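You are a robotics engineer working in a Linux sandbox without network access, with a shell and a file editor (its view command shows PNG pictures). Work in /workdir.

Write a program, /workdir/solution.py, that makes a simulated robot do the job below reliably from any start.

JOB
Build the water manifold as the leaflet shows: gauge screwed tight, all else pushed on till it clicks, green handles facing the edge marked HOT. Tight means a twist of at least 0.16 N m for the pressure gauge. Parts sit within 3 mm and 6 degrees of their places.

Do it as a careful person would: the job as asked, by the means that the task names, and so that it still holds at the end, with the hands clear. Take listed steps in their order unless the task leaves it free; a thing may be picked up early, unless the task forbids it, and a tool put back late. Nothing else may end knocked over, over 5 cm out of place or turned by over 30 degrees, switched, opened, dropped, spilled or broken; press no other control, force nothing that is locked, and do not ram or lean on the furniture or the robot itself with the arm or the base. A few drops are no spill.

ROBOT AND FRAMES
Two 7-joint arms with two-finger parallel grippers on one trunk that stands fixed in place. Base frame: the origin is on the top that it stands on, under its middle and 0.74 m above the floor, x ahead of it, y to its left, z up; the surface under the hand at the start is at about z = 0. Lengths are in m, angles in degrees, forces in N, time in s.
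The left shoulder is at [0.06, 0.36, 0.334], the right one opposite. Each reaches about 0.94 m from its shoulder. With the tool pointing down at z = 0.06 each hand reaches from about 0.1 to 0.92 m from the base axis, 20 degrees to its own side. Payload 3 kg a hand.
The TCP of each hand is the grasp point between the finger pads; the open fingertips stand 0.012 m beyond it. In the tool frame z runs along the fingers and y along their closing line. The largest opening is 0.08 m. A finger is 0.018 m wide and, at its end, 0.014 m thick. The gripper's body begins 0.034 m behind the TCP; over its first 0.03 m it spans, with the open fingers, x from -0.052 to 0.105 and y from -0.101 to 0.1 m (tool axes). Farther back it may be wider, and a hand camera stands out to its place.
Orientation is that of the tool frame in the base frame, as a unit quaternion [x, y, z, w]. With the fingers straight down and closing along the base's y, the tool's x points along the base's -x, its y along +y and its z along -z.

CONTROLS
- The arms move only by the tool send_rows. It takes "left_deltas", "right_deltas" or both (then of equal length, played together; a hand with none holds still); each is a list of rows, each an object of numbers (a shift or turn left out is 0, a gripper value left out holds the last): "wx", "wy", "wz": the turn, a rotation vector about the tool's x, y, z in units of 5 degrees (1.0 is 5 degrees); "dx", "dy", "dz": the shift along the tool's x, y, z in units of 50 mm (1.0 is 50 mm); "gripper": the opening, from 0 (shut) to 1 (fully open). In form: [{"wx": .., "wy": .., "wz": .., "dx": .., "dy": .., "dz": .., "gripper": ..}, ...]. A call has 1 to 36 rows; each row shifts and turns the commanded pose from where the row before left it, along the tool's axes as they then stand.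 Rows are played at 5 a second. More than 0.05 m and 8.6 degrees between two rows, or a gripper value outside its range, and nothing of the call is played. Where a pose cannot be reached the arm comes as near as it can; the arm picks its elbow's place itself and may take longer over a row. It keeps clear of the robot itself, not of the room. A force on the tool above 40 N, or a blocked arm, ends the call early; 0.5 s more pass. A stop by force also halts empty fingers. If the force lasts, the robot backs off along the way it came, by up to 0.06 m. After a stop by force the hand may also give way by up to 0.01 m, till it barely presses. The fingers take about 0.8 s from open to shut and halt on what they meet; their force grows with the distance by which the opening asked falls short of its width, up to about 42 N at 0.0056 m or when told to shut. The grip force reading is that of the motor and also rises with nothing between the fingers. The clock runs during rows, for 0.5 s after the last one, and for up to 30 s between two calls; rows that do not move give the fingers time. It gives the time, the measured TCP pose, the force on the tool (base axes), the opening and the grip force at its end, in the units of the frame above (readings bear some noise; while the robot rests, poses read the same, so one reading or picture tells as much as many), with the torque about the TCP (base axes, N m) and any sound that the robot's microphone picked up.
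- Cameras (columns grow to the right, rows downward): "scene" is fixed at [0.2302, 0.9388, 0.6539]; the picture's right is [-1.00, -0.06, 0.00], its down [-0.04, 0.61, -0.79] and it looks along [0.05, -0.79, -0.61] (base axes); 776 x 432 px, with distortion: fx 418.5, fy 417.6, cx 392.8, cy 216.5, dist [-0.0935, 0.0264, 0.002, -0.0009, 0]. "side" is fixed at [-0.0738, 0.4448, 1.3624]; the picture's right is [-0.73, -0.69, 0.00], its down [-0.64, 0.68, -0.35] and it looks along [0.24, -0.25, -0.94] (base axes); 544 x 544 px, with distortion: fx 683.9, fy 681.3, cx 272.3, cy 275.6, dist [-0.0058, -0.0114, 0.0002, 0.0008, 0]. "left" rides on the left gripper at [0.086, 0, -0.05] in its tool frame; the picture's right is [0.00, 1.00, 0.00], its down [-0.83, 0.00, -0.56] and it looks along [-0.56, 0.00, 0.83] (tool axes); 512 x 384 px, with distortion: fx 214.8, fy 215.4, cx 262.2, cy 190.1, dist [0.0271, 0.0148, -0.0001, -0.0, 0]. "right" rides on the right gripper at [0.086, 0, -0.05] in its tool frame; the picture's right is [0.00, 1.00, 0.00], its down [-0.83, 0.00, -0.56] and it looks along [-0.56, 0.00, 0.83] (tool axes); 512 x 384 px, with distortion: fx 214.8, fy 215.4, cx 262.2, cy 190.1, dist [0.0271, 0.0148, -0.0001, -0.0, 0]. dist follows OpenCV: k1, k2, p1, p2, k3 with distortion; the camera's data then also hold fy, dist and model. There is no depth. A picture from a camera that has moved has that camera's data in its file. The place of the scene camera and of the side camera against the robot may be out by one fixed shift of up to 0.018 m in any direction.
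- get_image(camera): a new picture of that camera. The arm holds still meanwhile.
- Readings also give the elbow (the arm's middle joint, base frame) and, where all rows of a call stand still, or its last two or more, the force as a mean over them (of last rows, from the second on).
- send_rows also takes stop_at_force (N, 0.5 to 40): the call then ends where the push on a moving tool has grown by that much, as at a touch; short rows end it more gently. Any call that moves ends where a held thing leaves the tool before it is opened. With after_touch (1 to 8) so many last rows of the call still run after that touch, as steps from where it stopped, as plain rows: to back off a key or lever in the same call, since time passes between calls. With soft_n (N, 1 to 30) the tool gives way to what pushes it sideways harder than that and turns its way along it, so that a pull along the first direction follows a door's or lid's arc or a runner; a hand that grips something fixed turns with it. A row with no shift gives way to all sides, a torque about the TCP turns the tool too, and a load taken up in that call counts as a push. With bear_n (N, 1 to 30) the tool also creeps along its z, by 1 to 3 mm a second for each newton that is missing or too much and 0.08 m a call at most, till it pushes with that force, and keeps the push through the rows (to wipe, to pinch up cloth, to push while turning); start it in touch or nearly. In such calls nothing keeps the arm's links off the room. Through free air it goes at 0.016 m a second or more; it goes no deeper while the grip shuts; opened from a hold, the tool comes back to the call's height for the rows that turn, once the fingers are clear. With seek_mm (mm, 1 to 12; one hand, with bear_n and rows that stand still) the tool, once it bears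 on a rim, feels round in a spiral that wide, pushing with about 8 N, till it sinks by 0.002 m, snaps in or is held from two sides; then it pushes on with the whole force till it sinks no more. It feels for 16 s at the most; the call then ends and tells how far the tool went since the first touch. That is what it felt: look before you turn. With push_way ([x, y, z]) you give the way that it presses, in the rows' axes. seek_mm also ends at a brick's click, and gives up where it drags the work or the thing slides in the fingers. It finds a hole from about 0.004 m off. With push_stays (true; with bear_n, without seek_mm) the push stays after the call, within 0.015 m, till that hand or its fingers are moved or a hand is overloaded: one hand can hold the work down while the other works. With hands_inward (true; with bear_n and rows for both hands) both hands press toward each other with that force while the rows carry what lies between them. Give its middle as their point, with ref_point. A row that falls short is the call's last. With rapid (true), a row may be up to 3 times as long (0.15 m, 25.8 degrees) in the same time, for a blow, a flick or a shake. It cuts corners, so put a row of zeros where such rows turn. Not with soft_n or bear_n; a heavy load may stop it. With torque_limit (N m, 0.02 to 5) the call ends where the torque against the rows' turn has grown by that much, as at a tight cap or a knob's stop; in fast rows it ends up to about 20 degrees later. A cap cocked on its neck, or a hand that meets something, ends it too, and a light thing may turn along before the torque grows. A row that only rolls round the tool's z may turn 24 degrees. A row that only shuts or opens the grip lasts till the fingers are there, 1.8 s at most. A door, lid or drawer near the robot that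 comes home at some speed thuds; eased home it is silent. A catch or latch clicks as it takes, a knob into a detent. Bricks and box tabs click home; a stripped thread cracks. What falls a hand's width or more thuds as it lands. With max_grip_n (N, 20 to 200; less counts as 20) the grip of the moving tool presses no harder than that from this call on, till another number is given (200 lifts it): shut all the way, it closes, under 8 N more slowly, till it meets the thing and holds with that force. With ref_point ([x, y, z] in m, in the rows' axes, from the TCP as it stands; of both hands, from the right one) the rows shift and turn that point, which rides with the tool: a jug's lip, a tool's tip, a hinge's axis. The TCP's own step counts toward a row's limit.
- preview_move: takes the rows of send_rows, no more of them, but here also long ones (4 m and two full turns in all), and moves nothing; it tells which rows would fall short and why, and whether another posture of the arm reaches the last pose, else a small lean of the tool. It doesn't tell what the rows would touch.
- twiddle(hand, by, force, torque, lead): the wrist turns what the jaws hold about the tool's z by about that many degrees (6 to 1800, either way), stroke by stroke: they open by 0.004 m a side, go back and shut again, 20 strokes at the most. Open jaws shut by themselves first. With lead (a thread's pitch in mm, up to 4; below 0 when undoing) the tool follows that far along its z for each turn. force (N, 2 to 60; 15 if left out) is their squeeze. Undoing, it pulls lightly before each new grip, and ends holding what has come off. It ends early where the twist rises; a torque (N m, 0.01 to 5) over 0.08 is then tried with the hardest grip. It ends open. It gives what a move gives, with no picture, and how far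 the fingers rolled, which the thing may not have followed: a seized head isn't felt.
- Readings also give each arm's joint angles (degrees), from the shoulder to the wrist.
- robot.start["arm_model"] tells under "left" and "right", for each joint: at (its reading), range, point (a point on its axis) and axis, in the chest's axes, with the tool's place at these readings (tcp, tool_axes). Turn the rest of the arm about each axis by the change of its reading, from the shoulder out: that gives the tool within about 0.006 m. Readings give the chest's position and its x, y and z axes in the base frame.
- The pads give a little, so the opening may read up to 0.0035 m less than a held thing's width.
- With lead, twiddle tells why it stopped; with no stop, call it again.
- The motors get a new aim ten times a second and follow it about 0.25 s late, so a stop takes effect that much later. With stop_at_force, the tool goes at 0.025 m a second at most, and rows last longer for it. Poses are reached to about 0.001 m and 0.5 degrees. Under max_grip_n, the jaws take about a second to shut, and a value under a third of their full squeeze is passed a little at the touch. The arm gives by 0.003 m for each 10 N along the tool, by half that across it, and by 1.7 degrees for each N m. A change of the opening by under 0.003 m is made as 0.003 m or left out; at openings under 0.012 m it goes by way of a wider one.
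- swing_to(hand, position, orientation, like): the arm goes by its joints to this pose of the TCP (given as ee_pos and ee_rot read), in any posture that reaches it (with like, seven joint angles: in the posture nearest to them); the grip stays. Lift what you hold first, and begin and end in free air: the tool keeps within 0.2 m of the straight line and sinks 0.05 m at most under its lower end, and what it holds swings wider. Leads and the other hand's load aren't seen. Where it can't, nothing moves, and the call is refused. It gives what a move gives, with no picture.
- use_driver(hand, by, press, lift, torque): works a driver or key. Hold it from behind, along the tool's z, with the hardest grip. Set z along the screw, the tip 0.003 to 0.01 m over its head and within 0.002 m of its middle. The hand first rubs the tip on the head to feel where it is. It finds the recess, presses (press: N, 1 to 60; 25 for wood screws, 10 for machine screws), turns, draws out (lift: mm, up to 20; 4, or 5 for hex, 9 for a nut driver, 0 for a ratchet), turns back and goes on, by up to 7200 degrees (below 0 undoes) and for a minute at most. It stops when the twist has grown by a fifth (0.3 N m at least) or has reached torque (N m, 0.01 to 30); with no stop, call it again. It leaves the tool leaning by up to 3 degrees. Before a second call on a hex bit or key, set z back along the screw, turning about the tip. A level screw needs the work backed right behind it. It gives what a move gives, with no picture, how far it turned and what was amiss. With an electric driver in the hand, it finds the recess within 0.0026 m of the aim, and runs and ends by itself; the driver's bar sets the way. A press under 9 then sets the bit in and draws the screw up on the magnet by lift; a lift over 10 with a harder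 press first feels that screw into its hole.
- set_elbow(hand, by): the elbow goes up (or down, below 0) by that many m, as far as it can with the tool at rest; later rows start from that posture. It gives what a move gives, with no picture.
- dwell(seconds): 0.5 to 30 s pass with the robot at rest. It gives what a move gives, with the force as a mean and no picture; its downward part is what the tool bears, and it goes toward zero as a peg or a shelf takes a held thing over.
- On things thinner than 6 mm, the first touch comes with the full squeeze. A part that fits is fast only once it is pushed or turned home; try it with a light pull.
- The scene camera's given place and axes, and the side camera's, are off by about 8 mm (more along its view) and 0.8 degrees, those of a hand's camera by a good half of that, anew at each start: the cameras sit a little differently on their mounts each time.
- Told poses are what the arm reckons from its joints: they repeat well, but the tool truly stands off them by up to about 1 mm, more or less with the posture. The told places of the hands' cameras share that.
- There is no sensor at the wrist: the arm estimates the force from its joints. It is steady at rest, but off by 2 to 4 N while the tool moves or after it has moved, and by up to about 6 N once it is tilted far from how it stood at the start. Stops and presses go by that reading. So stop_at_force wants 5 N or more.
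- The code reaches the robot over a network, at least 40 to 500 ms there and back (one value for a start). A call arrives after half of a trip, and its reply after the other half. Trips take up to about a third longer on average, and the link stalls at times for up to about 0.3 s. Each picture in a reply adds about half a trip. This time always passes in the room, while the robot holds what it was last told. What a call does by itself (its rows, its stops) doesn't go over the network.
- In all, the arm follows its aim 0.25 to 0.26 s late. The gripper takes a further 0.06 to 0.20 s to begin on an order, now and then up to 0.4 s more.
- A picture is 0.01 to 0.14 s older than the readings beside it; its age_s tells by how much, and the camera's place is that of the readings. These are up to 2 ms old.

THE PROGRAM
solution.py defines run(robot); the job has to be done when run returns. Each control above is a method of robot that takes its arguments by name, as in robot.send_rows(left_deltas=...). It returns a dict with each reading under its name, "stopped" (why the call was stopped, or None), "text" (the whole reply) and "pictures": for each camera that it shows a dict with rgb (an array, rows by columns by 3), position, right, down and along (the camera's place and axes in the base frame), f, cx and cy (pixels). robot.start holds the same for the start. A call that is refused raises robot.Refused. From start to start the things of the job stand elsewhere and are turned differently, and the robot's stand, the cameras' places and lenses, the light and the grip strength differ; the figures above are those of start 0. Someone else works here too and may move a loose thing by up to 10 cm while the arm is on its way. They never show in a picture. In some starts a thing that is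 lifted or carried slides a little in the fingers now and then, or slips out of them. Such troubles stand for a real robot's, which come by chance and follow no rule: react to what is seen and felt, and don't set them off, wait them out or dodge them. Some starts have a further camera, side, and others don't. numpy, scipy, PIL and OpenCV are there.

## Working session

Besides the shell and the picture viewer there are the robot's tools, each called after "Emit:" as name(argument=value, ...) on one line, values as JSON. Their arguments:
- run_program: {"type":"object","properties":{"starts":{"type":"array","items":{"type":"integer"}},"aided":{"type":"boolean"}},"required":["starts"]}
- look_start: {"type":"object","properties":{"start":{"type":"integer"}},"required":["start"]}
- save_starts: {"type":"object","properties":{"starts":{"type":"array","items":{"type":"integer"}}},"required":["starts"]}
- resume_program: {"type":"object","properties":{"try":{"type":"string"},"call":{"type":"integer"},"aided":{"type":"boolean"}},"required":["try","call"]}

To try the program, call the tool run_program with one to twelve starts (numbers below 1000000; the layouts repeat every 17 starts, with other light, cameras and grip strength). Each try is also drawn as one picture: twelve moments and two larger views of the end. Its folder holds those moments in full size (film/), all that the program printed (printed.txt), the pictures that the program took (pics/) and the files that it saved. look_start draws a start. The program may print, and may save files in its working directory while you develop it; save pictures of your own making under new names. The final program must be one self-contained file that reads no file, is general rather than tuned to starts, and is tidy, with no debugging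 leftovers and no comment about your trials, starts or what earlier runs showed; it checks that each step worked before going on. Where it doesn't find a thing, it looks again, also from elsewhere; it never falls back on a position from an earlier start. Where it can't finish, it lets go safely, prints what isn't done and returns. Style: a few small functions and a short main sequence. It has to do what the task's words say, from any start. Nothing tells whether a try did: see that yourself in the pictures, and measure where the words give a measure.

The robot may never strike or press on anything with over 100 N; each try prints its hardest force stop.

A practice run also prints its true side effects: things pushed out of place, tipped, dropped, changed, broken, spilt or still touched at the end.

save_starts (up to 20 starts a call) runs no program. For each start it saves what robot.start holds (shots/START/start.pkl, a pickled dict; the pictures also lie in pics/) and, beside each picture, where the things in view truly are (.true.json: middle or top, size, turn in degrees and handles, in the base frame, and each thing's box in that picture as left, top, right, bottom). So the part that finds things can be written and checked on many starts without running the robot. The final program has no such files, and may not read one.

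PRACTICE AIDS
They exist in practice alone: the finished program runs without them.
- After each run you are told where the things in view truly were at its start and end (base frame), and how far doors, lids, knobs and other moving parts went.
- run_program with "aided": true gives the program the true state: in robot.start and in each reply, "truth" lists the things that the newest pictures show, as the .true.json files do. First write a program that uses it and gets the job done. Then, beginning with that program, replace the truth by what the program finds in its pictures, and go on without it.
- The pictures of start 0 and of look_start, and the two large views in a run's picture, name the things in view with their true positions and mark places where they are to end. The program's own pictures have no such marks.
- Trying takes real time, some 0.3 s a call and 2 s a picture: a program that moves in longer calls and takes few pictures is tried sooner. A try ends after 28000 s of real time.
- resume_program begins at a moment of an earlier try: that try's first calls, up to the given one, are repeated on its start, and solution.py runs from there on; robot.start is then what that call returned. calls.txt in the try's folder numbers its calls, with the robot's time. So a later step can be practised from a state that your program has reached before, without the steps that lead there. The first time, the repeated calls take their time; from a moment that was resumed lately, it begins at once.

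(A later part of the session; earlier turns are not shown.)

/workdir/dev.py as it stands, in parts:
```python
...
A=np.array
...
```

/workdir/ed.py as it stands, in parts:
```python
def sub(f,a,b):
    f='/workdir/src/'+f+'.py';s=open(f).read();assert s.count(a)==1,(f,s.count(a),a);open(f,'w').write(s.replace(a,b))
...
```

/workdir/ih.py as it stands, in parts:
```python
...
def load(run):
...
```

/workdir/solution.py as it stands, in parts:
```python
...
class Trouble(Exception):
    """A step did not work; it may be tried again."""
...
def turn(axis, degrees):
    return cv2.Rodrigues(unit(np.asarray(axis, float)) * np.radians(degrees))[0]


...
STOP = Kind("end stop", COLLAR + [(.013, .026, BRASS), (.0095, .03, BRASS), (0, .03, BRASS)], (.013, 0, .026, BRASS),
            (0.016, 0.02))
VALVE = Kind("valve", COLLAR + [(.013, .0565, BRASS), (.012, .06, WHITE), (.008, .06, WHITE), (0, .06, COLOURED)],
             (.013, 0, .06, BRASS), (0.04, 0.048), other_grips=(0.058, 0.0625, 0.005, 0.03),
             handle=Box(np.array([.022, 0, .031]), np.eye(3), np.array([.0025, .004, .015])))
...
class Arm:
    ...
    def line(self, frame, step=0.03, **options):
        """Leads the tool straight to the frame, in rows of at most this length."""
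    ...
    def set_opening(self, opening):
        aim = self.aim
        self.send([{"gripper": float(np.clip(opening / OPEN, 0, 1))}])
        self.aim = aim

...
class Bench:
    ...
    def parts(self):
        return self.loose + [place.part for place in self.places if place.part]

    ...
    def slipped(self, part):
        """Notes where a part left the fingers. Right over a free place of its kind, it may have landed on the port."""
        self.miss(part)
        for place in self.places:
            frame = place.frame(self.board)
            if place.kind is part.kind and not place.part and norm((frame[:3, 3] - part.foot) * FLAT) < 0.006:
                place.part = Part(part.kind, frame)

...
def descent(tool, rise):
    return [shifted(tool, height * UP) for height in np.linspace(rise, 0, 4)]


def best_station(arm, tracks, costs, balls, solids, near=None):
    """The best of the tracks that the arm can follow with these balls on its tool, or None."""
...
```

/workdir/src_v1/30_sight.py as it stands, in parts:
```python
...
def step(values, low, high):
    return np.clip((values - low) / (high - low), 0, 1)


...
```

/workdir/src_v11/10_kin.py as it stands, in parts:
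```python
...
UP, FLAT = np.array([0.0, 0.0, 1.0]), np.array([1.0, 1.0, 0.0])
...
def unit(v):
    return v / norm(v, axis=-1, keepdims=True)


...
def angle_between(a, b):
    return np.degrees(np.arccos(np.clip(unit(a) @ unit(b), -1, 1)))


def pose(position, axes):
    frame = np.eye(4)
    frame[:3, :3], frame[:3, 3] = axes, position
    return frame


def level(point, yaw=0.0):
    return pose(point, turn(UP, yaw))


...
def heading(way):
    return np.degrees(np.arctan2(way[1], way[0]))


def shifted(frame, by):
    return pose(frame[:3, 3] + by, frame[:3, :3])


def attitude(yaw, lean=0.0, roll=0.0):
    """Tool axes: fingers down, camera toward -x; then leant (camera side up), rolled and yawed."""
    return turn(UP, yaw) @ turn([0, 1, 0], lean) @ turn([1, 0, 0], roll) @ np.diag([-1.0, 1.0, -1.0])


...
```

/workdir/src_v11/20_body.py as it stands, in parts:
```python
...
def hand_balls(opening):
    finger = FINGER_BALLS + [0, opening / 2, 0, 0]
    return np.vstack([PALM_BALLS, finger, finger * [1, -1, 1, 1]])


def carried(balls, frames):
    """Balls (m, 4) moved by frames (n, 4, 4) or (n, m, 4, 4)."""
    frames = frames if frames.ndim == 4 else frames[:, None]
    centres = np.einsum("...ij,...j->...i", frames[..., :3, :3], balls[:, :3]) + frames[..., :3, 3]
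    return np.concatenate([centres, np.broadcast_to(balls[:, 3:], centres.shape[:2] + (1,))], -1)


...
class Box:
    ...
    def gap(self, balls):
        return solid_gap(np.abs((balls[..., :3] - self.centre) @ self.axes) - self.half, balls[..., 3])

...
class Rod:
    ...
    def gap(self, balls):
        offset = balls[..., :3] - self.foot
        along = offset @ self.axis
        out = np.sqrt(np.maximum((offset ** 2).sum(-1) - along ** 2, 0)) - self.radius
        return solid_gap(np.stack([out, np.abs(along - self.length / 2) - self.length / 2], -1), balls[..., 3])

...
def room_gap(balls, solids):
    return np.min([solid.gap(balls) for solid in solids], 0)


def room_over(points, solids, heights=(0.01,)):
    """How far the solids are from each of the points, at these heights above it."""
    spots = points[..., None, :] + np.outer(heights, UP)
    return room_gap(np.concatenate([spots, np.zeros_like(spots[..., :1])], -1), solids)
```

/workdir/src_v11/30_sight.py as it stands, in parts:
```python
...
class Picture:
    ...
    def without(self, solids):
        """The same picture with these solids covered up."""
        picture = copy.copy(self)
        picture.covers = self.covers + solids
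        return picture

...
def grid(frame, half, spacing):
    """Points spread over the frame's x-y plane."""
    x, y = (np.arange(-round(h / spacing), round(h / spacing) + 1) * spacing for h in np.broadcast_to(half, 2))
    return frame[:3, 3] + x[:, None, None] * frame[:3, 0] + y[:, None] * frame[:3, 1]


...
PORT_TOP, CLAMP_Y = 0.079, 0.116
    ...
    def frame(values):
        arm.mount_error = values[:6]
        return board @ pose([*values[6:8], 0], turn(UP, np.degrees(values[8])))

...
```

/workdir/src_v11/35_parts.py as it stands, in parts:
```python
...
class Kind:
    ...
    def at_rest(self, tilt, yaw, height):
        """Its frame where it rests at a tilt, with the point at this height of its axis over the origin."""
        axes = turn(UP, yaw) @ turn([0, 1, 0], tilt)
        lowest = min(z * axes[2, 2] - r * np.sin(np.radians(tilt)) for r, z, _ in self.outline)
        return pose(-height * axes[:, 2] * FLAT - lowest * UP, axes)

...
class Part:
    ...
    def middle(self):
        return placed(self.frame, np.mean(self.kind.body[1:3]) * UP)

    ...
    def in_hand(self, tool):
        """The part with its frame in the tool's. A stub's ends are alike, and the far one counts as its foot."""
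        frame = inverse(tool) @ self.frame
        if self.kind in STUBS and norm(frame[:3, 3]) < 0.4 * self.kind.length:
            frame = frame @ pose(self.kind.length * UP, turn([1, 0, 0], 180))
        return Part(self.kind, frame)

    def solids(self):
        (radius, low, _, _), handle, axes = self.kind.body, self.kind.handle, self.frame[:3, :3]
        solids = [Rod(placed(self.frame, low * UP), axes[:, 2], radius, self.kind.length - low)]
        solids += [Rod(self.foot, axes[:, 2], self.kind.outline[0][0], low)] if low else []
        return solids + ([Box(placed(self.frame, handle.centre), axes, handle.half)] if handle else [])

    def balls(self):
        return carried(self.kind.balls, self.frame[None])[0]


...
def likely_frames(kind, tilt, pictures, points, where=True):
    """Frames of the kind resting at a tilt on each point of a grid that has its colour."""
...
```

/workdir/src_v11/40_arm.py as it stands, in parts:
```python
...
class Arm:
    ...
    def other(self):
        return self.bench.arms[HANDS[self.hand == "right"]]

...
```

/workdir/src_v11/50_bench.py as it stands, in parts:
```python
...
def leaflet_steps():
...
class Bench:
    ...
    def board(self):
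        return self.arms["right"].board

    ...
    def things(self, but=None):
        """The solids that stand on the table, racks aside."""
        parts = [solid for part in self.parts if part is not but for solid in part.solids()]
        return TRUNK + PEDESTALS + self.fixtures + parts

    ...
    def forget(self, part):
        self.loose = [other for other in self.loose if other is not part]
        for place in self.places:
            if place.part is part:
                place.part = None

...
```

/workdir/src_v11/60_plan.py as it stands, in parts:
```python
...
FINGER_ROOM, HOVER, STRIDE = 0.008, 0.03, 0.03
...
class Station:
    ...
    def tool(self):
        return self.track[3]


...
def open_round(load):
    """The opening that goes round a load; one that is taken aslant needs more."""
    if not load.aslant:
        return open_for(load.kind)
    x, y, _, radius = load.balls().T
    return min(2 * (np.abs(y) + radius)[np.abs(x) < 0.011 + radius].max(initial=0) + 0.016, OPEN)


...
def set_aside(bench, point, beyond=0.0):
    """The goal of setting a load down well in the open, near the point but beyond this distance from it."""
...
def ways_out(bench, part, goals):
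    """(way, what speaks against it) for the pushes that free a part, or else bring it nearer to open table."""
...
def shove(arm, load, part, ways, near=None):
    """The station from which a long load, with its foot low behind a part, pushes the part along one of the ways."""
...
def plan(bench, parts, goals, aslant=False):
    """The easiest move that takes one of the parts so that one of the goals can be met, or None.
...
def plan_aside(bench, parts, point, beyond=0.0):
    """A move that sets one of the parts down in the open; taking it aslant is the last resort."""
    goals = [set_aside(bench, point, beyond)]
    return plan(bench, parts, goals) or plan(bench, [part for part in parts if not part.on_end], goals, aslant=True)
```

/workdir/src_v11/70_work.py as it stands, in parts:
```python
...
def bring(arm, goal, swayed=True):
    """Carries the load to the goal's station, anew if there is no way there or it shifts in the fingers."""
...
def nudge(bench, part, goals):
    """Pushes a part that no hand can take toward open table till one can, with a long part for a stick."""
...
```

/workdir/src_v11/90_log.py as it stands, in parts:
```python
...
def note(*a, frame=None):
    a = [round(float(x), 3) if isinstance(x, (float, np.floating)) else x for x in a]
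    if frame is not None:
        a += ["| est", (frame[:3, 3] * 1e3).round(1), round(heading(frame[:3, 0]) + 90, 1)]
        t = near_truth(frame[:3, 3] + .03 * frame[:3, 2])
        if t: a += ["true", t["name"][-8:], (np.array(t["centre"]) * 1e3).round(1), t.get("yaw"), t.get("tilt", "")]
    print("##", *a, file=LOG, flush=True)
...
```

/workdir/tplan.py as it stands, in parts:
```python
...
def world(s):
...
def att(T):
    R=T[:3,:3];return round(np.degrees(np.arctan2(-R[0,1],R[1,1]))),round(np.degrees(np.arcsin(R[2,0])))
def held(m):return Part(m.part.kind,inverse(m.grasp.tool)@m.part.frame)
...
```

```bash
cd /workdir && cat tplan.py; cat fake.py | head -80; cat src/90_log.py | cut -c1-200
```

```text
from dev import *
import fake,sys
def note(*a,**k):pass
import dev;dev.note=note
def world(s):
    r=fake.Fake(s,globals());b=Bench(r);b.unseen=[]
    for a in b.arms.values():a.board=level(A([.315,.19,0]));a.read(r.put(a.hand,PARKED[a.hand]))
    R=turn(UP,0)@turn([0,1,0],30);L=pickle.load(open('leaf.pkl','rb'))
    b.fixtures=board_solids(b.board)+[Box(*L[s]) if s in L else Box(A([.5,.2,0])+R@[.06,0,.155],R,(.064,.17,.155))]
    for t in r.start['truth']:
        k=next(k for k in KINDS if all(w in t['name'] for w in k.name.split()));R=turn(UP,t['yaw']-90)
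        b.loose.append(Part(k,pose(A(t['centre'])*[1,1,0]-.0055*R[:,0]*(k is VALVE),R)))
    b.loose.append(Part(GAUGE,level(A([.37,-.195,.008]))))
    if b.missing(STOP):b.loose.append(Part(STOP,level(A([.42,.45,0]))))
    b.holes=[Part(p.kind,p.frame) for p in b.loose if p.kind not in(VALVE,STOP)]
    b.racks=[Box(p.foot*[1,1,0],np.eye(3),(.028,.028,.02)) for p in b.holes]
    return b
def att(T):
    R=T[:3,:3];return round(np.degrees(np.arctan2(-R[0,1],R[1,1]))),round(np.degrees(np.arcsin(R[2,0])))
def held(m):return Part(m.part.kind,inverse(m.grasp.tool)@m.part.frame)
def sim(b,steps,o):
    for places in steps:
      for _ in range(12):
        left=[p for p in places if not p.done]
        if not left:break
        parts=[p for p in b.loose if p.kind is places[0].kind];seats=[partial(seat,place=p) for p in left];m=plan(b,parts,seats)
        if m:
            ld=held(m);b.forget(m.part);ss=[(seat(m.arm,ld,p,m.grasp.joints),k,p) for k,p in enumerate(left)];st,_,pl=min((s for s in ss if s[0]),key=lambda s:s[0].cost+s[1])
            o.append(f'{m.arm.hand[0]}{pl.bar[0]}{pl.number}{att(m.grasp.tool)}>{att(st.tool)}'.replace(' ','')+(f'[{m.grasp.cost:.1f},{st.cost:.1f}]' if max(m.grasp.cost,st.cost)>2.5 else ''))
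            pl.part=Part(pl.kind,pl.frame(b.board));pl.done=True;m.arm.joints=st.joints;m.arm.other.joints=PARKED[m.arm.other.hand];continue
        m=plan_aside(b,parts,parts[0].foot)
        if m:
            ld=held(m);b.forget(m.part);st=m.goal(m.arm,ld,near=m.grasp.joints);p=Part(ld.kind,st.tool@ld.frame)
            if 80<p.tilt<120:
                F=ld.kind.at_rest(90,heading(p.frame[:3,2]),ld.kind.length/2)@level(np.zeros(3),65);p=Part(ld.kind,shifted(F,p.middle*FLAT))
            b.loose.append(p);o.append(f'REST{m.arm.hand[0]}{att(m.grasp.tool)}>{att(st.tool)}@{(p.foot[:2]*1e3).round()}t{p.tilt:.0f}'.replace(' ',''));continue
        part=parts[0];sticks=[x for x in b.loose if x is not part and x.kind.length>=.1]
        m=plan(b,sticks,[partial(shove,part=part,ways=(ways:=ways_out(b,part,seats)))])
        if not m:o.append(f'FAIL {(part.foot*1e3).round()}');b.forget(part);left[0].done=True;continue
        ld=held(m);b.forget(m.part);o.append(f'STICK {m.arm.hand[0]} {ld.kind.name}{att(m.grasp.tool)} {(part.foot[:2]*1e3).round()}');j=m.grasp.joints
        for _ in range(12):
            st=shove(m.arm,ld,part,ways,j)
            if not st:o.append('stuck');break
            w=unit(st.track[-1][:3,3]-st.tool[:3,3]);part.frame=shifted(part.frame,w*STRIDE);j=st.joints;a=st.tool[:3,:3]@ld.frame[:3,2]
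            o.append(f'>{heading(w):.0f}{att(st.tool)}t{angle_between(a,UP):.0f}f{a@w:.1f}c{st.cost:.1f}'.replace(' ',''))
            if plan(b,[part],seats):break
            ways=ways_out(b,part,seats)
        o.append(f'{(part.foot[:2]*1e3).round()}');b.loose.append(m.part)
if __name__=='__main__':
  n=int(sys.argv[1])
  for s in map(int,sys.argv[2:]):
    b=world(s);o=[];t=time.time();sim(b,b.steps[:n],o)
    print(s,round(time.time()-t),' '.join(o),flush=True)
import pickle,json,numpy as np
class Fake:
    """kinematics-only stand-in"""
    class Refused(Exception):pass
    def __init__(s,n,G):
        s.G=G;s.start=pickle.load(open(f'/workdir/shots/{n}/start.pkl','rb'))
        tr={}
        import glob
        for f in glob.glob(f'/workdir/shots/{n}/**/*.true.json',recursive=True):
            d=json.load(open(f));d=d if isinstance(d,list) else d.get('things',d)
            for t in d:
                c=t.get('centre') or t.get('middle');tr[tuple(np.round(c,3))]=dict(t,centre=c)
        s.start['truth']=list(tr.values());s.r=dict(s.start);s.r['stopped']=None;s.r['text']='';s.calls=0
    def put(s,h,j):
        f=s.G['link_frames'](h,j)[0,7];s.r=dict(s.r);s.calls+=1
        s.r[h+'_joint angles']=list(j);s.r[h+'_ee_pos']=f[:3,3].tolist();s.r[h+'_ee_rot']=s.G['Rot'].from_matrix(f[:3,:3]).as_quat().tolist();s.r['time_s']+=1.5;return s.r
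    def swing_to(s,hand,position,orientation,like):return s.put(hand,np.array(like))
    def get_image(s,camera):return {}
    def twiddle(s,**k):return s.r
    def send_rows(s,**k):
        G=s.G
        for h in('left','right'):
            if h+'_deltas' in k:
                j=np.array(s.r[h+'_joint angles']);f=G['link_frames'](h,j)[0,7];p,R=f[:3,3].copy(),f[:3,:3]
                for r in k[h+'_deltas']:
                    p=p+R@np.array([r.get(a,0) for a in('dx','dy','dz')])*.05;R=R@G['Rot'].from_rotvec(np.array([r.get(a,0) for a in('wx','wy','wz')])*5,degrees=True).as_matrix()
                    if 'gripper' in r:s.r=dict(s.r);s.r[h+'_width']=max(r['gripper']*.08,.026)
                    J=G['postures'](h,p,R);d=np.nan_to_num(np.abs(J-j).sum(1),nan=1e9);j=J[d.argmin()]
                s.put(h,j)
        return s.r


# ---- development only
import time, traceback, pickle
np.set_printoptions(suppress=True, linewidth=220, precision=3)
LOG = open("log.txt", "w"); TRUTH = []; PICS = [0]; SAVE = []
def near_truth(mid, kind=None):
    ts = [t for t in TRUTH if kind is None or all(w in t["name"] for w in kind.name.split())]
    t = min(ts, key=lambda t: norm(np.array(t["centre"]) - mid), default=None)
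    return t if t and norm(np.array(t["centre"]) - mid) < .06 else None
def note(*a, frame=None):
    a = [round(float(x), 3) if isinstance(x, (float, np.floating)) else x for x in a]
    if frame is not None:
        a += ["| est", (frame[:3, 3] * 1e3).round(1), round(heading(frame[:3, 0]) + 90, 1)]
        t = near_truth(frame[:3, 3] + .03 * frame[:3, 2])
        if t: a += ["true", t["name"][-8:], (np.array(t["centre"]) * 1e3).round(1), t.get("yaw"), t.get("tilt", "")]
    print("##", *a, file=LOG, flush=True)
def note_off(arm, joints):
    if np.abs(arm.joints - joints).max() > 12: note("OFF", arm.hand, joints.round(), (arm.joints - joints).round())
def note_found(found):
    for part, score in found[:4]: note("found", part.kind.name, score, "mid", (part.middle * 1e3).round(1), "axis", part.frame[:3, 2].round(2), "x", part.frame[:3, 0].round(2))
    note("odd", [(t["name"][-8:], t["centre"], t.get("yaw"), t.get("tilt")) for t in TRUTH if t.get("tilt", 0) > 8])
def note_load(arm, slide):
    k = arm.load.kind; mid = np.array([.0055 * bool(k.handle), 0, k.length / 2]); fr = arm.tool @ arm.load.frame; t = near_truth(placed(fr, mid), k)
    a = ["load", k.name, "SLID" * bool(slide)]
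    if t: a += ["TRUE", ((np.array(t["centre"]) - placed(fr, mid)) * 1e3).round(1), round((t["yaw"] - heading(fr[:3, 0]) - 90 + 180) % 360 - 180) if k.handle else "", "tilt", t.get("tilt")]
    note(*a)
class Logged:
    def __init__(s, r): s.r = r; s.start = r.start; s.Refused = r.Refused; s.n = 0
    def __getattr__(s, name):
        def call(**k):
            s.n += 1
            try: rep = getattr(s.r, name)(**k)
            except s.r.Refused as e:
                print(s.n, name, "REFUSED", e, file=LOG, flush=True); raise
            if rep.get("truth"): TRUTH[:] = rep["truth"]; SAVE.append((s.n, name, rep["truth"])); pickle.dump(SAVE, open("truth.pkl", "wb"))
            if name == "get_image":
                PICS[0] += 1; print(s.n, "pic", PICS[0], k["camera"], file=LOG, flush=True); return rep
            if name == "twiddle": print("TW", rep["stopped"], [x for x in rep if not x.startswith(("left", "right"))], file=LOG)
            h = k.get("hand") or ("left" if "left_deltas" in k else "right")
            ex = [l.replace("the force on the tool changed by as much as was asked", "FORCE").split("; the commanded")[0][:200] for l in rep["text"].split("\n") if not l.startswith(("left", "right", "
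            o = {a: b for a, b in k.items() if a not in ("hand", "position", "orientation", "like", "push_way") and "deltas" not in a}
            g = [r["gripper"] for r in k.get(h + "_deltas", []) if "gripper" in r]
            if name != "swing_to" or rep["stopped"]:
                print(s.n, name[:4], h[0], o or "", "g%.2f" % g[-1] if g else "", "t%.0f" % rep["time_s"], (np.array(rep[h + "_ee_pos"]) * 1e3).round(1), "F", np.array(rep[h + "_force"]).round(1), "w"
            elif ex: print(s.n, "swing", ex, file=LOG, flush=True)
            return rep
        return call
_run = run
def run(robot):
    t = time.process_time()
    try: _run(Logged(robot))
    except BaseException:
        traceback.print_exc(file=LOG); print("CRASH", traceback.format_exc()[-300:])
    print("cpu", round(time.process_time() - t), file=LOG, flush=True)
```

```bash
cd /workdir && for d in runs/0[234]*; do n=$(grep -c slipped $d/printed.txt 2>/dev/null); if [ "${n:-0}" -gt 0 ]; then echo "$(basename $d): $(grep slipped $d/printed.txt | sed 's/.*the \(.*\) slipped.*/\1/' | tr '\n' ',') | $(grep -h 'found' $d/log.txt 2>/dev/null | sed 's/.*found//' | cut -c1-60 | head -4| tr '\n' ';') | $(grep 'Not done' $d/printed.txt | cut -c1-30)"; fi; done | cut -c1-330
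```

```text
022_start14: arrestor, |  no way there; nothing moved; no way there; nothing moved; no way there; nothing moved; no way there; nothing moved; | Not done: nothing
022_start7: end stop, |  end stop 0.416 mid [309.1 445.4  13. ] axis [0. 0. 1.] x [1; end stop 0.3 mid [308.4 445.5  10. ] axis [ 0.97 -0.14  0.2; end stop 0.298 mid [309.7 450.4  11.9] axis [ 0.04 -1.   -0; end stop 0.285 mid [309.8 449.8  12.5] axis [-0.12 -0.99 -0; | Not done: nothing
025_start5: arrestor,end stop, |  arrestor 0.416 mid [191.1 555.2  27. ] axis [0.94 0.05 0.33; arrestor 0.383 mid [192.1 555.5  28.8] axis [0.95 0.05 0.3 ; arrestor 0.228 mid [217.7 556.6  35.1] axis [-0.97 -0.05 -0; arrestor 0.227 mid [218.9 556.4  34.5] axis [-0.98 -0.04 -0; | Not done: end stop on hot port
026_start13: arrestor,valve,red stub, |  arrestor 0.557 mid [534.8 -13.5  13.3] axis [ 0.27 -0.96 -0; arrestor 0.554 mid [534.8 -13.5  13.2] axis [ 0.27 -0.96 -0; arrestor 0.292 mid [542.1 -39.4  11. ] axis [-0.27  0.96  0; arrestor 0.288 mid [536.2 -18.8  12.8] axis [ 0.26 -0.97  0; | Not done: nothing
026_start7: valve,valve, |  valve 0.441 mid [166.1 -83.8  12.5] axis [-0.83 -0.55 -0.04; valve 0.302 mid [166.  -83.8  12.3] axis [ 0.84  0.55 -0.01; valve 0.269 mid [167.5 -85.8  12.2] axis [-0.87 -0.5  -0.04; valve 0.12 mid [163.3 -99.6   7.5] axis [ 0.69 -0.72 -0.03]; | Not done: valve on hot port 5,
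027_start5: red stub, |  red stub 0.318 mid [286.1 531.2  50. ] axis [0. 0. 1.] x [1; red stub 0.221 mid [312.  550.7  58.8] axis [-0.53 -0.41  0; red stub 0.218 mid [286.1 530.9  69. ] axis [0. 0. 1.] x [1; red stub 0.194 mid [303.8 547.2  66.2] axis [-0.48 -0.44  0; | Not done: nothing
028_start42: end stop, |  no way there; nothing moved; end stop 0.446 mid [152.5 245.5  13. ] axis [0. 0. 1.] x [1; end stop 0.305 mid [149.7 247.9  14. ] axis [ 0.88 -0.48 -0; end stop 0.263 mid [154.2 246.8  14.1] axis [-0.75 -0.66  0; | Not done: nothing
028_start49: end stop, |  arrestor 0.424 mid [ 289.6 -206.2   51.1] axis [-0.3  -0.31; arrestor 0.196 mid [ 275.8 -220.2   48. ] axis [0. 0. 1.] x; arrestor 0.177 mid [ 287.2 -215.8   40.8] axis [-0.41 -0.72; arrestor 0.167 mid [ 297.1 -212.3    8.7] axis [-0.01 -0.99; | Not done: nothing
030_start78: valve, |  valve 0.463 mid [391.1 -34.7  13.7] axis [ 0.93  0.36 -0.02; valve 0.448 mid [391.2 -34.7  13.7] axis [ 0.93  0.36 -0.01; valve 0.307 mid [391.4 -34.6  14.1] axis [-0.93 -0.36  0.  ; valve 0.258 mid [388.6 -34.4  23.6] axis [ 0.89  0.31 -0.34; | Not done: nothing
031_start75: end stop,end stop,end stop, |  end stop 0.293 mid [413.5 465.4  13. ] axis [0. 0. 1.] x [1; end stop 0.257 mid [413.  467.1  11.9] axis [ 0.53 -0.84  0; end stop 0.24 mid [413.2 462.1  12.5] axis [0.73 0.68 0.1 ]; end stop 0.214 mid [416.4 465.7  11.8] axis [-0.93  0.36  0; | Not done: end stop on hot port
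031_start79: valve,valve, |  valve 0.391 mid [297.3 -98.2  13.5] axis [-0.96  0.27 -0.01; valve 0.329 mid [296.8 -98.1  13.6] axis [ 0.96 -0.27 -0.03; valve 0.169 mid [286.7 -81.6  20.6] axis [0.17 0.95 0.25] x; valve 0.163 mid [264.5 -42.9  57.5] axis [-0.59  0.77  0.24; | Not done: nothing
032_start79: valve, |  end stop 0.291 mid [485.6 449.   13. ] axis [0. 0. 1.] x [1; end stop 0.237 mid [483.4 448.   13. ] axis [0.58 0.82 0.  ; end stop 0.235 mid [485.2 450.2  13.1] axis [ 0.36 -0.91  0; end stop 0.231 mid [484.4 447.4  13. ] axis [0.79 0.61 0.  ; | Not done: nothing
034_start95: arrestor,arrestor, |  arrestor 0.446 mid [498.  -38.4  12.5] axis [ 0.49  0.87 -0; arrestor 0.32 mid [509.4 -15.7  12.5] axis [-0.48 -0.88 -0.; arrestor 0.313 mid [508.8 -16.6  12.5] axis [-0.48 -0.88 -0; arrestor 0.285 mid [494.9 -36.1  12.5] axis [ 0.4   0.92 -0; | Not done: nothing
034_start96: gauge,end stop,end stop, |  gauge 0.527 mid [ 370.8 -195.1   44.4] axis [0. 0. 1.] x [1; gauge 0.437 mid [ 368.3 -193.3   44. ] axis [ 0.21 -0.17  0; gauge 0.393 mid [ 367.8 -198.9   42.4] axis [0.22 0.31 0.92; gauge 0.314 mid [ 367.3 -202.1   35.3] axis [0.18 0.49 0.85; | Not done: nothing
038_start118: blue stub, |  blue stub 0.343 mid [294.4 588.8  55.3] axis [0.2  0.23 0.9; blue stub 0.331 mid [292.4 588.7  56. ] axis [0.25 0.23 0.9; blue stub 0.19 mid [317.4 583.   57.8] axis [-0.3   0.34  0; blue stub 0.14 mid [273.4 587.1  67.6] axis [-0.67 -0.26 -0; | Not done: nothing
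043_start106: valve,arrestor, |  | Not done: nothing
044_start109: valve,valve,valve, |  | Not done: nothing
044_start111: valve, |  | Not done: nothing
045_start113: gauge, |  gauge 0.546 mid [346.8 -41.6  26.3] axis [ 0.45 -0.67  0.59; gauge 0.235 mid [343.  -30.2  25. ] axis [ 0.48 -0.88  0.  ; gauge 0.169 mid [333.5 -45.   26.3] axis [ 0.04 -0.81  0.59; gauge 0.153 mid [311.8 -36.2  25. ] axis [-0.77 -0.64  0.  ; | Not done: nothing
045_start119: valve,valve, |  valve 0.38 mid [ 220.1 -152.1   13. ] axis [ 1.    0.06 -0.; valve 0.375 mid [ 220.  -151.2   13. ] axis [ 1.    0.06 -0; valve 0.241 mid [ 221.6 -150.7   13. ] axis [-1.   -0.07  0; valve 0.183 mid [ 217.9 -151.5   26.2] axis [ 0.88  0.07 -0; | Not done: nothing
046_start125: valve,valve, |  | Not done: nothing
047_start127: valve, |  | Not done: nothing
047_start128: end stop, |  | Not done: nothing
047_start131: gauge,end stop, |  | Not done: end stop on hot port
```

```bash
cd /workdir && cat > tb.py <<'E'
from tplan import *
def state(s,kind,n):
    b=world(s)
    for places in b.steps:
        for pl in places:
            if pl.kind is kind:
                if n==0:return b,[p for p in places if not p.done]
                n-=1
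            pl.part=Part(pl.kind,pl.frame(b.board));pl.done=True;b.loose.remove(next(p for p in b.loose if p.kind is pl.kind))
def lying(b,kind,x,y,yaw,spin=65):
    b.loose.remove(next(p for p in b.loose if p.kind is kind))
    F=shifted(kind.at_rest(90,yaw,kind.length/2)@level(np.zeros(3),spin),A([x,y,.018]));return Part(kind,F)
def attempt(b,part,left):
    b.loose.append(part);seats=[partial(seat,place=p) for p in left];t=time.time()
    m=plan(b,[part],seats);how='seat'
    if not m:m=plan_aside(b,[part],part.middle*FLAT);how='aside'
    if not m:return f'NONE {time.time()-t:.0f}s'
    ld=part.in_hand(m.grasp.tool);room=room_gap(carried(hand_balls(open_round(ld)),m.grasp.track),b.solids()[1:]).min()
    return f'{how} {m.arm.hand[0]} {att(m.grasp.tool)} ax{ld.frame[:3,2].round(1)} room{room*1e3:.1f} {time.time()-t:.0f}s'
if __name__=='__main__':
    rng=np.random.default_rng(int(sys.argv[1]));kind=globals()[sys.argv[2]]
    for _ in range(int(sys.argv[3])):
        while True:
            n=rng.integers(sum(p.kind is kind for ps in leaflet_steps() for p in ps));b,left=state(int(rng.integers(17)),kind,n)
            x=rng.choice([rng.uniform(-.025,.025),rng.uniform(-.025,.025),rng.choice([-1,1])*rng.uniform(.07,.1)]);y=rng.uniform(-.19,.19)
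            yaw=rng.choice([rng.uniform(0,360),rng.choice([90,270])+rng.normal()*5])
            part=lying(b,kind,.315+x,.19+y,yaw,rng.choice([110,-110]))
            if room_gap(part.balls()[None],b.things())[0]>-.0025:break
        print(kind.name,n,f'x{x*1e3:.0f} y{y*1e3:.0f} yaw{yaw:.0f}',attempt(b,part,left),flush=True)
E
(timeout 500 python tb.py 1 STOP 24 > o1.txt 2>&1 &) ; timeout 500 python tb.py 2 VALVE 20 > o2.txt 2>&1; sleep 5; cat o1.txt o2.txt
```

```text
end stop 1 x79 y-29 yaw298 aside l (-2, 20) ax[-0.5 -0.9 -0.2] room3.1 0s
end stop 0 x2 y-18 yaw89 NONE 1s
end stop 1 x-11 y175 yaw88 aside r (4, 0) ax[-0.1  1.  -0. ] room2.5 2s
end stop 0 x-19 y43 yaw273 NONE 1s
end stop 2 x88 y-91 yaw270 aside l (-6, 20) ax[-0.1 -1.  -0. ] room4.2 1s
end stop 2 x-94 y115 yaw69 NONE 1s
end stop 2 x19 y55 yaw91 NONE 1s
end stop 0 x15 y150 yaw94 aside r (166, 0) ax[-0.3 -1.  -0. ] room2.5 1s
end stop 1 x-90 y-97 yaw277 aside r (-179, 0) ax[ 0.1  1.  -0. ] room2.5 1s
end stop 0 x-17 y-122 yaw270 NONE 1s
end stop 1 x7 y58 yaw269 NONE 1s
end stop 2 x2 y-92 yaw91 NONE 1s
end stop 0 x-6 y-17 yaw82 aside l (178, -20) ax[ 0.1 -1.  -0. ] room2.5 1s
end stop 1 x-20 y-71 yaw113 NONE 1s
end stop 2 x13 y72 yaw180 NONE 1s
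end stop 0 x-79 y10 yaw54 NONE 1s
end stop 2 x76 y-41 yaw91 NONE 1s
end stop 2 x10 y168 yaw100 aside r (172, 0) ax[-0.3 -1.  -0. ] room2.5 1s
end stop 2 x-6 y-184 yaw267 aside l (-177, 0) ax[-0.1  1.  -0. ] room2.2 0s
end stop 0 x-6 y88 yaw217 aside r (-179, -20) ax[-0.8  0.6  0.3] room3.3 1s
end stop 0 x-15 y174 yaw88 aside l (-176, 0) ax[ 0.1 -1.  -0. ] room2.5 2s
end stop 1 x8 y-27 yaw247 NONE 1s
end stop 0 x-84 y-70 yaw266 aside r (-178, 0) ax[-0.1  1.  -0. ] room2.5 1s
end stop 0 x13 y-43 yaw87 NONE 1s
valve 0 x93 y-69 yaw333 seat l (-27, 45) ax[-0.7 -0.  -0.7] room4.3 0s
valve 0 x19 y55 yaw269 NONE 3s
valve 0 x-5 y39 yaw41 NONE 3s
valve 3 x9 y-77 yaw89 NONE 3s
valve 1 x-19 y-21 yaw267 NONE 3s
valve 5 x1 y-23 yaw89 NONE 3s
valve 5 x87 y-166 yaw67 NONE 3s
valve 1 x-2 y169 yaw269 NONE 3s
valve 2 x-2 y73 yaw321 NONE 3s
valve 2 x11 y-88 yaw93 NONE 3s
valve 5 x-17 y-3 yaw91 NONE 3s
valve 0 x-99 y110 yaw94 NONE 3s
valve 3 x-3 y169 yaw39 aside r (171, 0) ax[ 0.7 -0.7 -0. ] room2.5 2s
valve 5 x98 y-60 yaw261 aside l (21, 35) ax[ 0.4 -0.9  0.3] room2.2 1s
valve 0 x13 y60 yaw267 aside r (3, -20) ax[ 0.1 -1.  -0. ] room3.4 2s
valve 5 x11 y-33 yaw265 NONE 3s
valve 4 x91 y-72 yaw315 aside l (3, 0) ax[-0.7 -0.7 -0. ] room2.1 1s
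valve 4 x96 y160 yaw92 aside l (-16, 20) ax[0.3 1.  0.1] room4.2 1s
valve 4 x8 y47 yaw93 NONE 3s
valve 2 x89 y-154 yaw263 aside l (-49, 35) ax[-0.5 -0.7 -0.4] room3.6 1s
```

```bash
cd /workdir && cat ed.py && python - <<'E'
from ed import sub
sub('50_bench','''    def in_the_open(self, points, but=None):''','''    def floor(self, points):
        """The height of what lies under each point: the board's plate, or the table."""
        return PLATE[2] * (room_over(points * FLAT, self.fixtures[:1]) < 0)

    def in_the_open(self, points, but=None):''')
sub('50_bench','''[Box(board[:3, 3], board[:3, :3], (0.11, 0.2, 0.018))]''','''[Box(board[:3, 3], board[:3, :3], PLATE)]''')
sub('30_sight','''PORT_TOP, CLAMP_Y = 0.079, 0.116
''','''PORT_TOP, CLAMP_Y = 0.079, 0.116
PLATE = (0.11, 0.2, 0.018)  # half sides, and height
''')
sub('60_plan','''    room = room_over(points, bench.racks + bench.things(but=part))
''','''    floor = bench.floor(part.middle)
    walls = [solid for solid in bench.racks + bench.things(but=part) if not (floor and solid is bench.fixtures[0])]
    room = room_over(points, walls, [floor + 0.01])
''')
sub('60_plan','''    top = (balls @ [0, 0, 1, 1]).max()
    overhang = 0.42 if top < 0.035 else 0.05''','''    top, floor = (balls @ [0, 0, 1, 1]).max(), arm.bench.floor(part.middle)
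    overhang = 0.42 if top < floor + 0.035 else 0.05''')
sub('60_plan','''low = 0.004 + load.kind.radius''','''low = floor + 0.004 + load.kind.radius''')
sub('60_plan','''            for yaw in range(0, 360, 12 if aslant else 180):
                off_middle = abs(height - kind.length / 2) * abs(np.sin(np.radians(yaw)))
                if off_middle < 0.02:
                    yield [pose(centre, attitude(heading(axes[:, 2]) + yaw, lean))], against + 100 * off_middle
''','''            for yaw in range(0, 360, 5 if aslant else 180):
                off_middle = abs(height - kind.length / 2) * abs(np.sin(np.radians(yaw)))
                unsteady = 100 * off_middle + 2 * abs(np.sin(np.radians(2 * yaw)))
                if off_middle < 0.02:
                    yield [pose(centre, attitude(heading(axes[:, 2]) + yaw, lean))], against + unsteady
''')
sub('60_plan','''[0, 20, 35, 45, -20, -28]
''','''[0, 20, 35, 45, -20, -28] + [10, -10] * aslant
''')
E
grep -n "other_grips, \[" src/60_plan.py
(timeout 500 python tb.py 1 STOP 24 > o1.txt 2>&1 &) ; timeout 500 python tb.py 2 VALVE 20 > o2.txt 2>&1; sleep 5; cat o1.txt o2.txt
```

```text
def sub(f,a,b):
    f='/workdir/src/'+f+'.py';s=open(f).read();assert s.count(a)==1,(f,s.count(a),a);open(f,'w').write(s.replace(a,b))
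def between(f,a,b,new):
    f='/workdir/src/'+f+'.py';s=open(f).read();i=s.index(a);j=s.index(b,i) if b else len(s);open(f,'w').write(s[:i]+new+s[j:])
79:        heights, leans = kind.grips[::-1] + kind.other_grips, [0, 20, 35, 45, -20, -28] + [10, -10] * aslant
end stop 1 x79 y-29 yaw298 aside l (3, 10) ax[-0.4 -0.9 -0.1] room3.3 3s
end stop 0 x2 y-18 yaw89 NONE 7s
end stop 1 x-11 y175 yaw88 aside r (-2, 10) ax[0. 1. 0.] room2.5 3s
end stop 0 x-19 y43 yaw273 NONE 6s
end stop 2 x88 y-91 yaw270 aside l (0, 10) ax[-0. -1. -0.] room2.1 1s
end stop 2 x-94 y115 yaw69 aside r (174, -10) ax[ 0.3 -1.  -0. ] room3.5 5s
end stop 2 x19 y55 yaw91 NONE 5s
end stop 0 x15 y150 yaw94 aside r (164, 0) ax[-0.3 -0.9 -0. ] room2.5 3s
end stop 1 x-90 y-97 yaw277 aside r (-178, 0) ax[ 0.1  1.  -0. ] room2.5 3s
end stop 0 x-17 y-122 yaw270 NONE 5s
end stop 1 x7 y58 yaw269 aside r (179, 0) ax[ 0.  1. -0.] room2.5 1s
end stop 2 x2 y-92 yaw91 NONE 5s
end stop 0 x-6 y-17 yaw82 aside r (177, -20) ax[ 0.1 -1.  -0. ] room2.1 2s
end stop 1 x-20 y-71 yaw113 NONE 5s
end stop 2 x13 y72 yaw180 aside r (-180, -10) ax[-1.   0.   0.2] room2.1 1s
end stop 0 x-79 y10 yaw54 aside l (179, 10) ax[ 0.6 -0.8  0.1] room2.7 5s
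end stop 2 x76 y-41 yaw91 NONE 5s
end stop 2 x10 y168 yaw100 aside r (180, 0) ax[-0.2 -1.  -0. ] room2.5 3s
end stop 2 x-6 y-184 yaw267 aside l (-178, 0) ax[-0.1  1.  -0. ] room2.5 1s
end stop 0 x-6 y88 yaw217 aside r (2, -10) ax[ 0.8 -0.6 -0.1] room2.2 5s
end stop 0 x-15 y174 yaw88 aside r (-177, 0) ax[ 0.1 -1.  -0. ] room2.5 4s
end stop 1 x8 y-27 yaw247 aside r (2, -20) ax[ 0.4 -0.9 -0.1] room2.6 4s
end stop 0 x-84 y-70 yaw266 aside r (176, 0) ax[ 0.  1. -0.] room2.5 2s
end stop 0 x13 y-43 yaw87 NONE 6s
valve 0 x93 y-69 yaw333 seat l (-27, 45) ax[-0.7 -0.  -0.7] room4.3 1s
valve 0 x19 y55 yaw269 NONE 13s
valve 0 x-5 y39 yaw41 aside r (1, -20) ax[-0.7  0.6  0.3] room3.4 11s
valve 3 x9 y-77 yaw89 NONE 10s
valve 1 x-19 y-21 yaw267 NONE 12s
valve 5 x1 y-23 yaw89 NONE 11s
valve 5 x87 y-166 yaw67 NONE 10s
valve 1 x-2 y169 yaw269 aside l (-91, -10) ax[-1.  -0.   0.2] room3.1 4s
valve 2 x-2 y73 yaw321 NONE 10s
valve 2 x11 y-88 yaw93 NONE 10s
valve 5 x-17 y-3 yaw91 NONE 10s
valve 0 x-99 y110 yaw94 aside l (179, -10) ax[-0.1 -1.   0. ] room3.5 11s
valve 3 x-3 y169 yaw39 aside r (169, 0) ax[ 0.6 -0.8 -0. ] room2.5 11s
valve 5 x98 y-60 yaw261 aside l (-4, 10) ax[ 0.1 -1.   0. ] room2.3 2s
valve 0 x13 y60 yaw267 aside r (2, -20) ax[ 0.1 -1.  -0. ] room3.2 4s
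valve 5 x11 y-33 yaw265 NONE 10s
valve 4 x91 y-72 yaw315 aside l (-35, 35) ax[-0.8 -0.2 -0.6] room2.4 2s
valve 4 x96 y160 yaw92 aside l (7, 10) ax[-0.1  1.  -0. ] room3.5 2s
valve 4 x8 y47 yaw93 NONE 10s
valve 2 x89 y-154 yaw263 aside l (-12, 35) ax[-0.1 -1.  -0. ] room3.6 3s
```

```bash
cd /workdir && python - <<'E'
from ed import sub
sub('70_work','''    bench, spot = arm.bench, part.middle * FLAT + part.kind.stands_at * part.on_end * UP
''','''    bench, points = arm.bench, grid(level(part.middle * FLAT), reach, 0.002)
    points[..., 2] = np.maximum(bench.floor(points), part.kind.stands_at * part.on_end)
    others = [solid for other in bench.parts if other is not part for solid in other.solids()]
''')
sub('70_work','''        frames = likely_frames(part.kind, round(part.tilt), pictures, grid(level(spot), reach, 0.002))
''','''        frames = likely_frames(part.kind, round(part.tilt), [picture.without(others) for picture in pictures], points)
''')
E
cat > tb2.py <<'E'
from tb import *
def push(b,part,left):
    o=[];seats=[set_aside(b,part.middle*FLAT)];sticks=[x for x in b.loose if x is not part and x.kind.length>=.1]
    m=plan(b,sticks,[partial(shove,part=part,ways=(ways:=ways_out(b,part,seats)))])
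    if not m:return 'NOSTICK %d ways'%len(ways)
    ld=held(m);b.forget(m.part);o.append(f'{m.arm.hand[0]} {ld.kind.name}{att(m.grasp.tool)}');j=m.grasp.joints
    for _ in range(14):
        st=shove(m.arm,ld,part,ways,j)
        if not st:o.append('STUCK');break
        w=unit(st.track[-1][:3,3]-st.tool[:3,3]);f=b.floor(part.middle);part.frame=shifted(part.frame,w*STRIDE);j=st.joints;a=st.tool[:3,:3]@ld.frame[:3,2]
        if f and not b.floor(part.middle):
            part.frame=shifted(part.frame,-f*UP);o.append('fell')
            while b.fixtures[0].gap(part.balls())<.002:part.frame=shifted(part.frame,w*.002)
        o.append(f'>{heading(w):.0f}t{angle_between(a,UP):.0f}c{st.cost:.0f}')
        if plan(b,[part],seats):o.append('FREE');break
        ways=ways_out(b,part,seats)
    b.loose.append(m.part)
    return ' '.join(o)+f' {((part.middle[:2]-[.315,.19])*1e3).round()} '+('' if 'FREE' in o else 'aslant ok' if plan_aside(b,[part],part.middle*FLAT) else 'NO GRASP')
rng=np.random.default_rng(int(sys.argv[1]));kind=globals()[sys.argv[2]]
for _ in range(int(sys.argv[3])):
    while True:
        n=rng.integers(sum(p.kind is kind for ps in leaflet_steps() for p in ps));b,left=state(int(rng.integers(17)),kind,n)
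        x=rng.choice([rng.uniform(-.025,.025),rng.uniform(-.025,.025),rng.choice([-1,1])*rng.uniform(.07,.1)]);y=rng.uniform(-.19,.19)
        yaw=rng.choice([rng.uniform(0,360),rng.choice([90,270])+rng.normal()*5])
        part=lying(b,kind,.315+x,.19+y,yaw,rng.choice([110,-110]))
        if room_gap(part.balls()[None],b.things())[0]>-.0025:break
    b.loose.append(part);t=time.time()
    print(kind.name,n,f'x{x*1e3:.0f} y{y*1e3:.0f} yaw{yaw:.0f}',push(b,part,left),f'{time.time()-t:.0f}s',flush=True)
E
(timeout 550 python tb2.py 1 STOP 16 > o1.txt 2>&1 &) ; timeout 550 python tb2.py 2 VALVE 14 > o2.txt 2>&1; sleep 5; cat o1.txt o2.txt
```

```text
end stop 1 x79 y-29 yaw298 l red stub(30, 30) >-90t0c5 >-90t0c5 >-90t0c6 >-90t15c6 >-90t15c3 FREE [  78. -177.]  87s
end stop 0 x2 y-18 yaw89 l red stub(30, 30) >-90t0c6 >-90t0c6 >-90t0c6 >-90t0c8 >-75t0c7 >-75t0c3 FREE [  17. -198.]  55s
end stop 1 x-11 y175 yaw88 l red stub(30, 30) fell >90t0c2 FREE [-11. 215.]  52s
end stop 0 x-19 y43 yaw273 l red stub(30, 30) >90t0c6 >90t0c6 >90t0c6 >90t0c6 >90t0c6 fell >90t0c2 FREE [-19. 225.]  134s
end stop 2 x88 y-91 yaw270 l red stub(30, 30) >-90t0c5 >-90t0c5 >-90t0c5 fell >-120t0c5 >180t0c7 >-165t15c9 >-15t0c7 >-135t0c6 >-60t0c6 >-60t0c7 STUCK [  46. -304.] aslant ok 51s
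end stop 2 x-94 y115 yaw69 r arrestor(0, 30) >90t0c7 >90t15c8 fell >75t15c4 FREE [-82. 217.]  88s
valve 0 x93 y-69 yaw333 l red stub(30, 30) >-75t0c2 FREE [101. -98.]  153s
valve 0 x19 y55 yaw269 l red stub(30, 30) >90t0c6 >90t0c6 >90t0c5 >90t0c2 FREE [ 19. 175.]  82s
valve 0 x-5 y39 yaw41 l red stub(30, 30) >90t0c6 >75t0c5 >90t0c5 >90t0c5 >90t0c5 fell >90t0c1 >0t0c4 FREE [ 33. 230.]  97s
valve 3 x9 y-77 yaw89 l blue stub(50, 15) >-90t0c6 >-90t0c6 >-90t0c6 >-75t0c3 FREE [  17. -196.]  48s
valve 1 x-19 y-21 yaw267 l red stub(30, 30) >-90t0c6 >-90t0c6 >-90t0c6 >-90t0c6 >-90t0c5 FREE [ -19. -171.]  98s
valve 5 x1 y-23 yaw89 l red stub(30, 30) >-75t0c6 >-90t15c8 >-90t15c7 >-90t0c7 >-90t0c8 fell >-75t0c2 FREE [  26. -233.]  64s
```

```bash
cd /workdir && cat mk.sh lg.sh; python - <<'E'
from ed import sub
sub('80_main','''        nudge(bench, parts[0], seats)
''','''        nudge(bench, parts[0], seats if parts[0].on_end else [set_aside(bench, point)])
''')
E
grep -n "note" src/70_work.py src/80_main.py | cut -c1-200
cat > hook1.py <<'E'


# ---- practice hook: let one part fall on the board
_fit, _advance, HOOK = fit, advance, {}
def fit(arm, places):
    if not HOOK:
        seed = int(np.asarray(arm.robot.start["pictures"]["left"]["rgb"]).sum()); rng = np.random.default_rng(seed + SALT)
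        kind = CHOICES[rng.integers(len(CHOICES))]
        HOOK.update(rng=rng, kind=kind, n=rng.integers(sum(p.kind is kind for p in arm.bench.places)))
    if arm.load.kind is HOOK["kind"]:
        HOOK["n"] -= 1
        if HOOK["n"] == -1:
            rng = HOOK["rng"]
            def over(arm, load, near=None):
                tools = [arm.board @ level(spot, spin) @ pose(np.zeros(3), turn([0, 1, 0], tilt)) @ inverse(load.frame) for spin in range(0, 360, 15)]
                return best_station(arm, [descent(t, .01) for t in tools], np.zeros(len(tools)), hand_balls(.05), arm.bench.solids(), near)
            spot, tilt = np.array([rng.uniform(-.02, .01), rng.uniform(-.12, .12), .12]), 20
            station = bring(arm, over); arm.line(station.tool)
            part, arm.load = Part(arm.load.kind, arm.tool @ arm.load.frame), None
            arm.set_opening(.05); arm.bench.slipped(part); print("HOOK", part.kind.name, spot); note("HOOK", part.kind.name, spot)
            raise Trouble("dropped on purpose")
    _fit(arm, places)
def advance(bench, step):
    if HOOK and HOOK["n"] < 0 and step[0].kind is not HOOK["kind"] and not any(p.kind is HOOK["kind"] for p in bench.places if not p.done): return True
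    return _advance(bench, step)
SALT, CHOICES = 0, [STOP, STOP, VALVE, VALVE, VALVE]
E
./mk.sh src/[0-9]*.py hook1.py; tail -3 solution.py
```

```text
#!/bin/bash
# usage: mk.sh file...   (concatenate into solution.py)
cat "$@" > /workdir/solution.py
#!/bin/bash
# compact log view: lg.sh run [pattern]
grep -v " pic " runs/$1/log.txt | sed -e "s/'the \(left\|right\) tool went since the first touch//" -e 's/stopped in row [0-9]* (\(left\|right\) hand)://' -e "s/'stop_at_force'/saf/" -e 's/  */ /g' -e "s/'stops so far[^']*'//" | grep -E "${2:-.}" | cut -c1-${3:-200}
src/70_work.py:43:    note("hover", part.kind.name, score, part.foot, frame=frame)
src/70_work.py:71:            note_load(arm, frame is not None)
src/70_work.py:109:        note("pushed", clicked, (arm.tool[:3, 3] - home[:3, 3]) * 1e3)
src/70_work.py:160:        note("handle", askew, frame=place.part.frame)
src/70_work.py:168:    note("fit", arm.hand, place)
src/70_work.py:180:    note("correct", arm.hand, place)
src/70_work.py:200:    note("put down", part.foot, part.tilt)
src/70_work.py:228:            note("followed", part.foot, score, frame=found.frame)
src/70_work.py:243:    note("stick", arm.hand, move.part.kind.name)
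src/80_main.py:39:    note("stock", len(bench.loose))
src/80_main.py:67:            note("TROUBLE", trouble, "" if isinstance(trouble, Trouble) else traceback.format_exc())
    if HOOK and HOOK["n"] < 0 and step[0].kind is not HOOK["kind"] and not any(p.kind is HOOK["kind"] for p in bench.places if not p.done): return True
    return _advance(bench, step)
SALT, CHOICES = 0, [STOP, STOP, VALVE, VALVE, VALVE]
```

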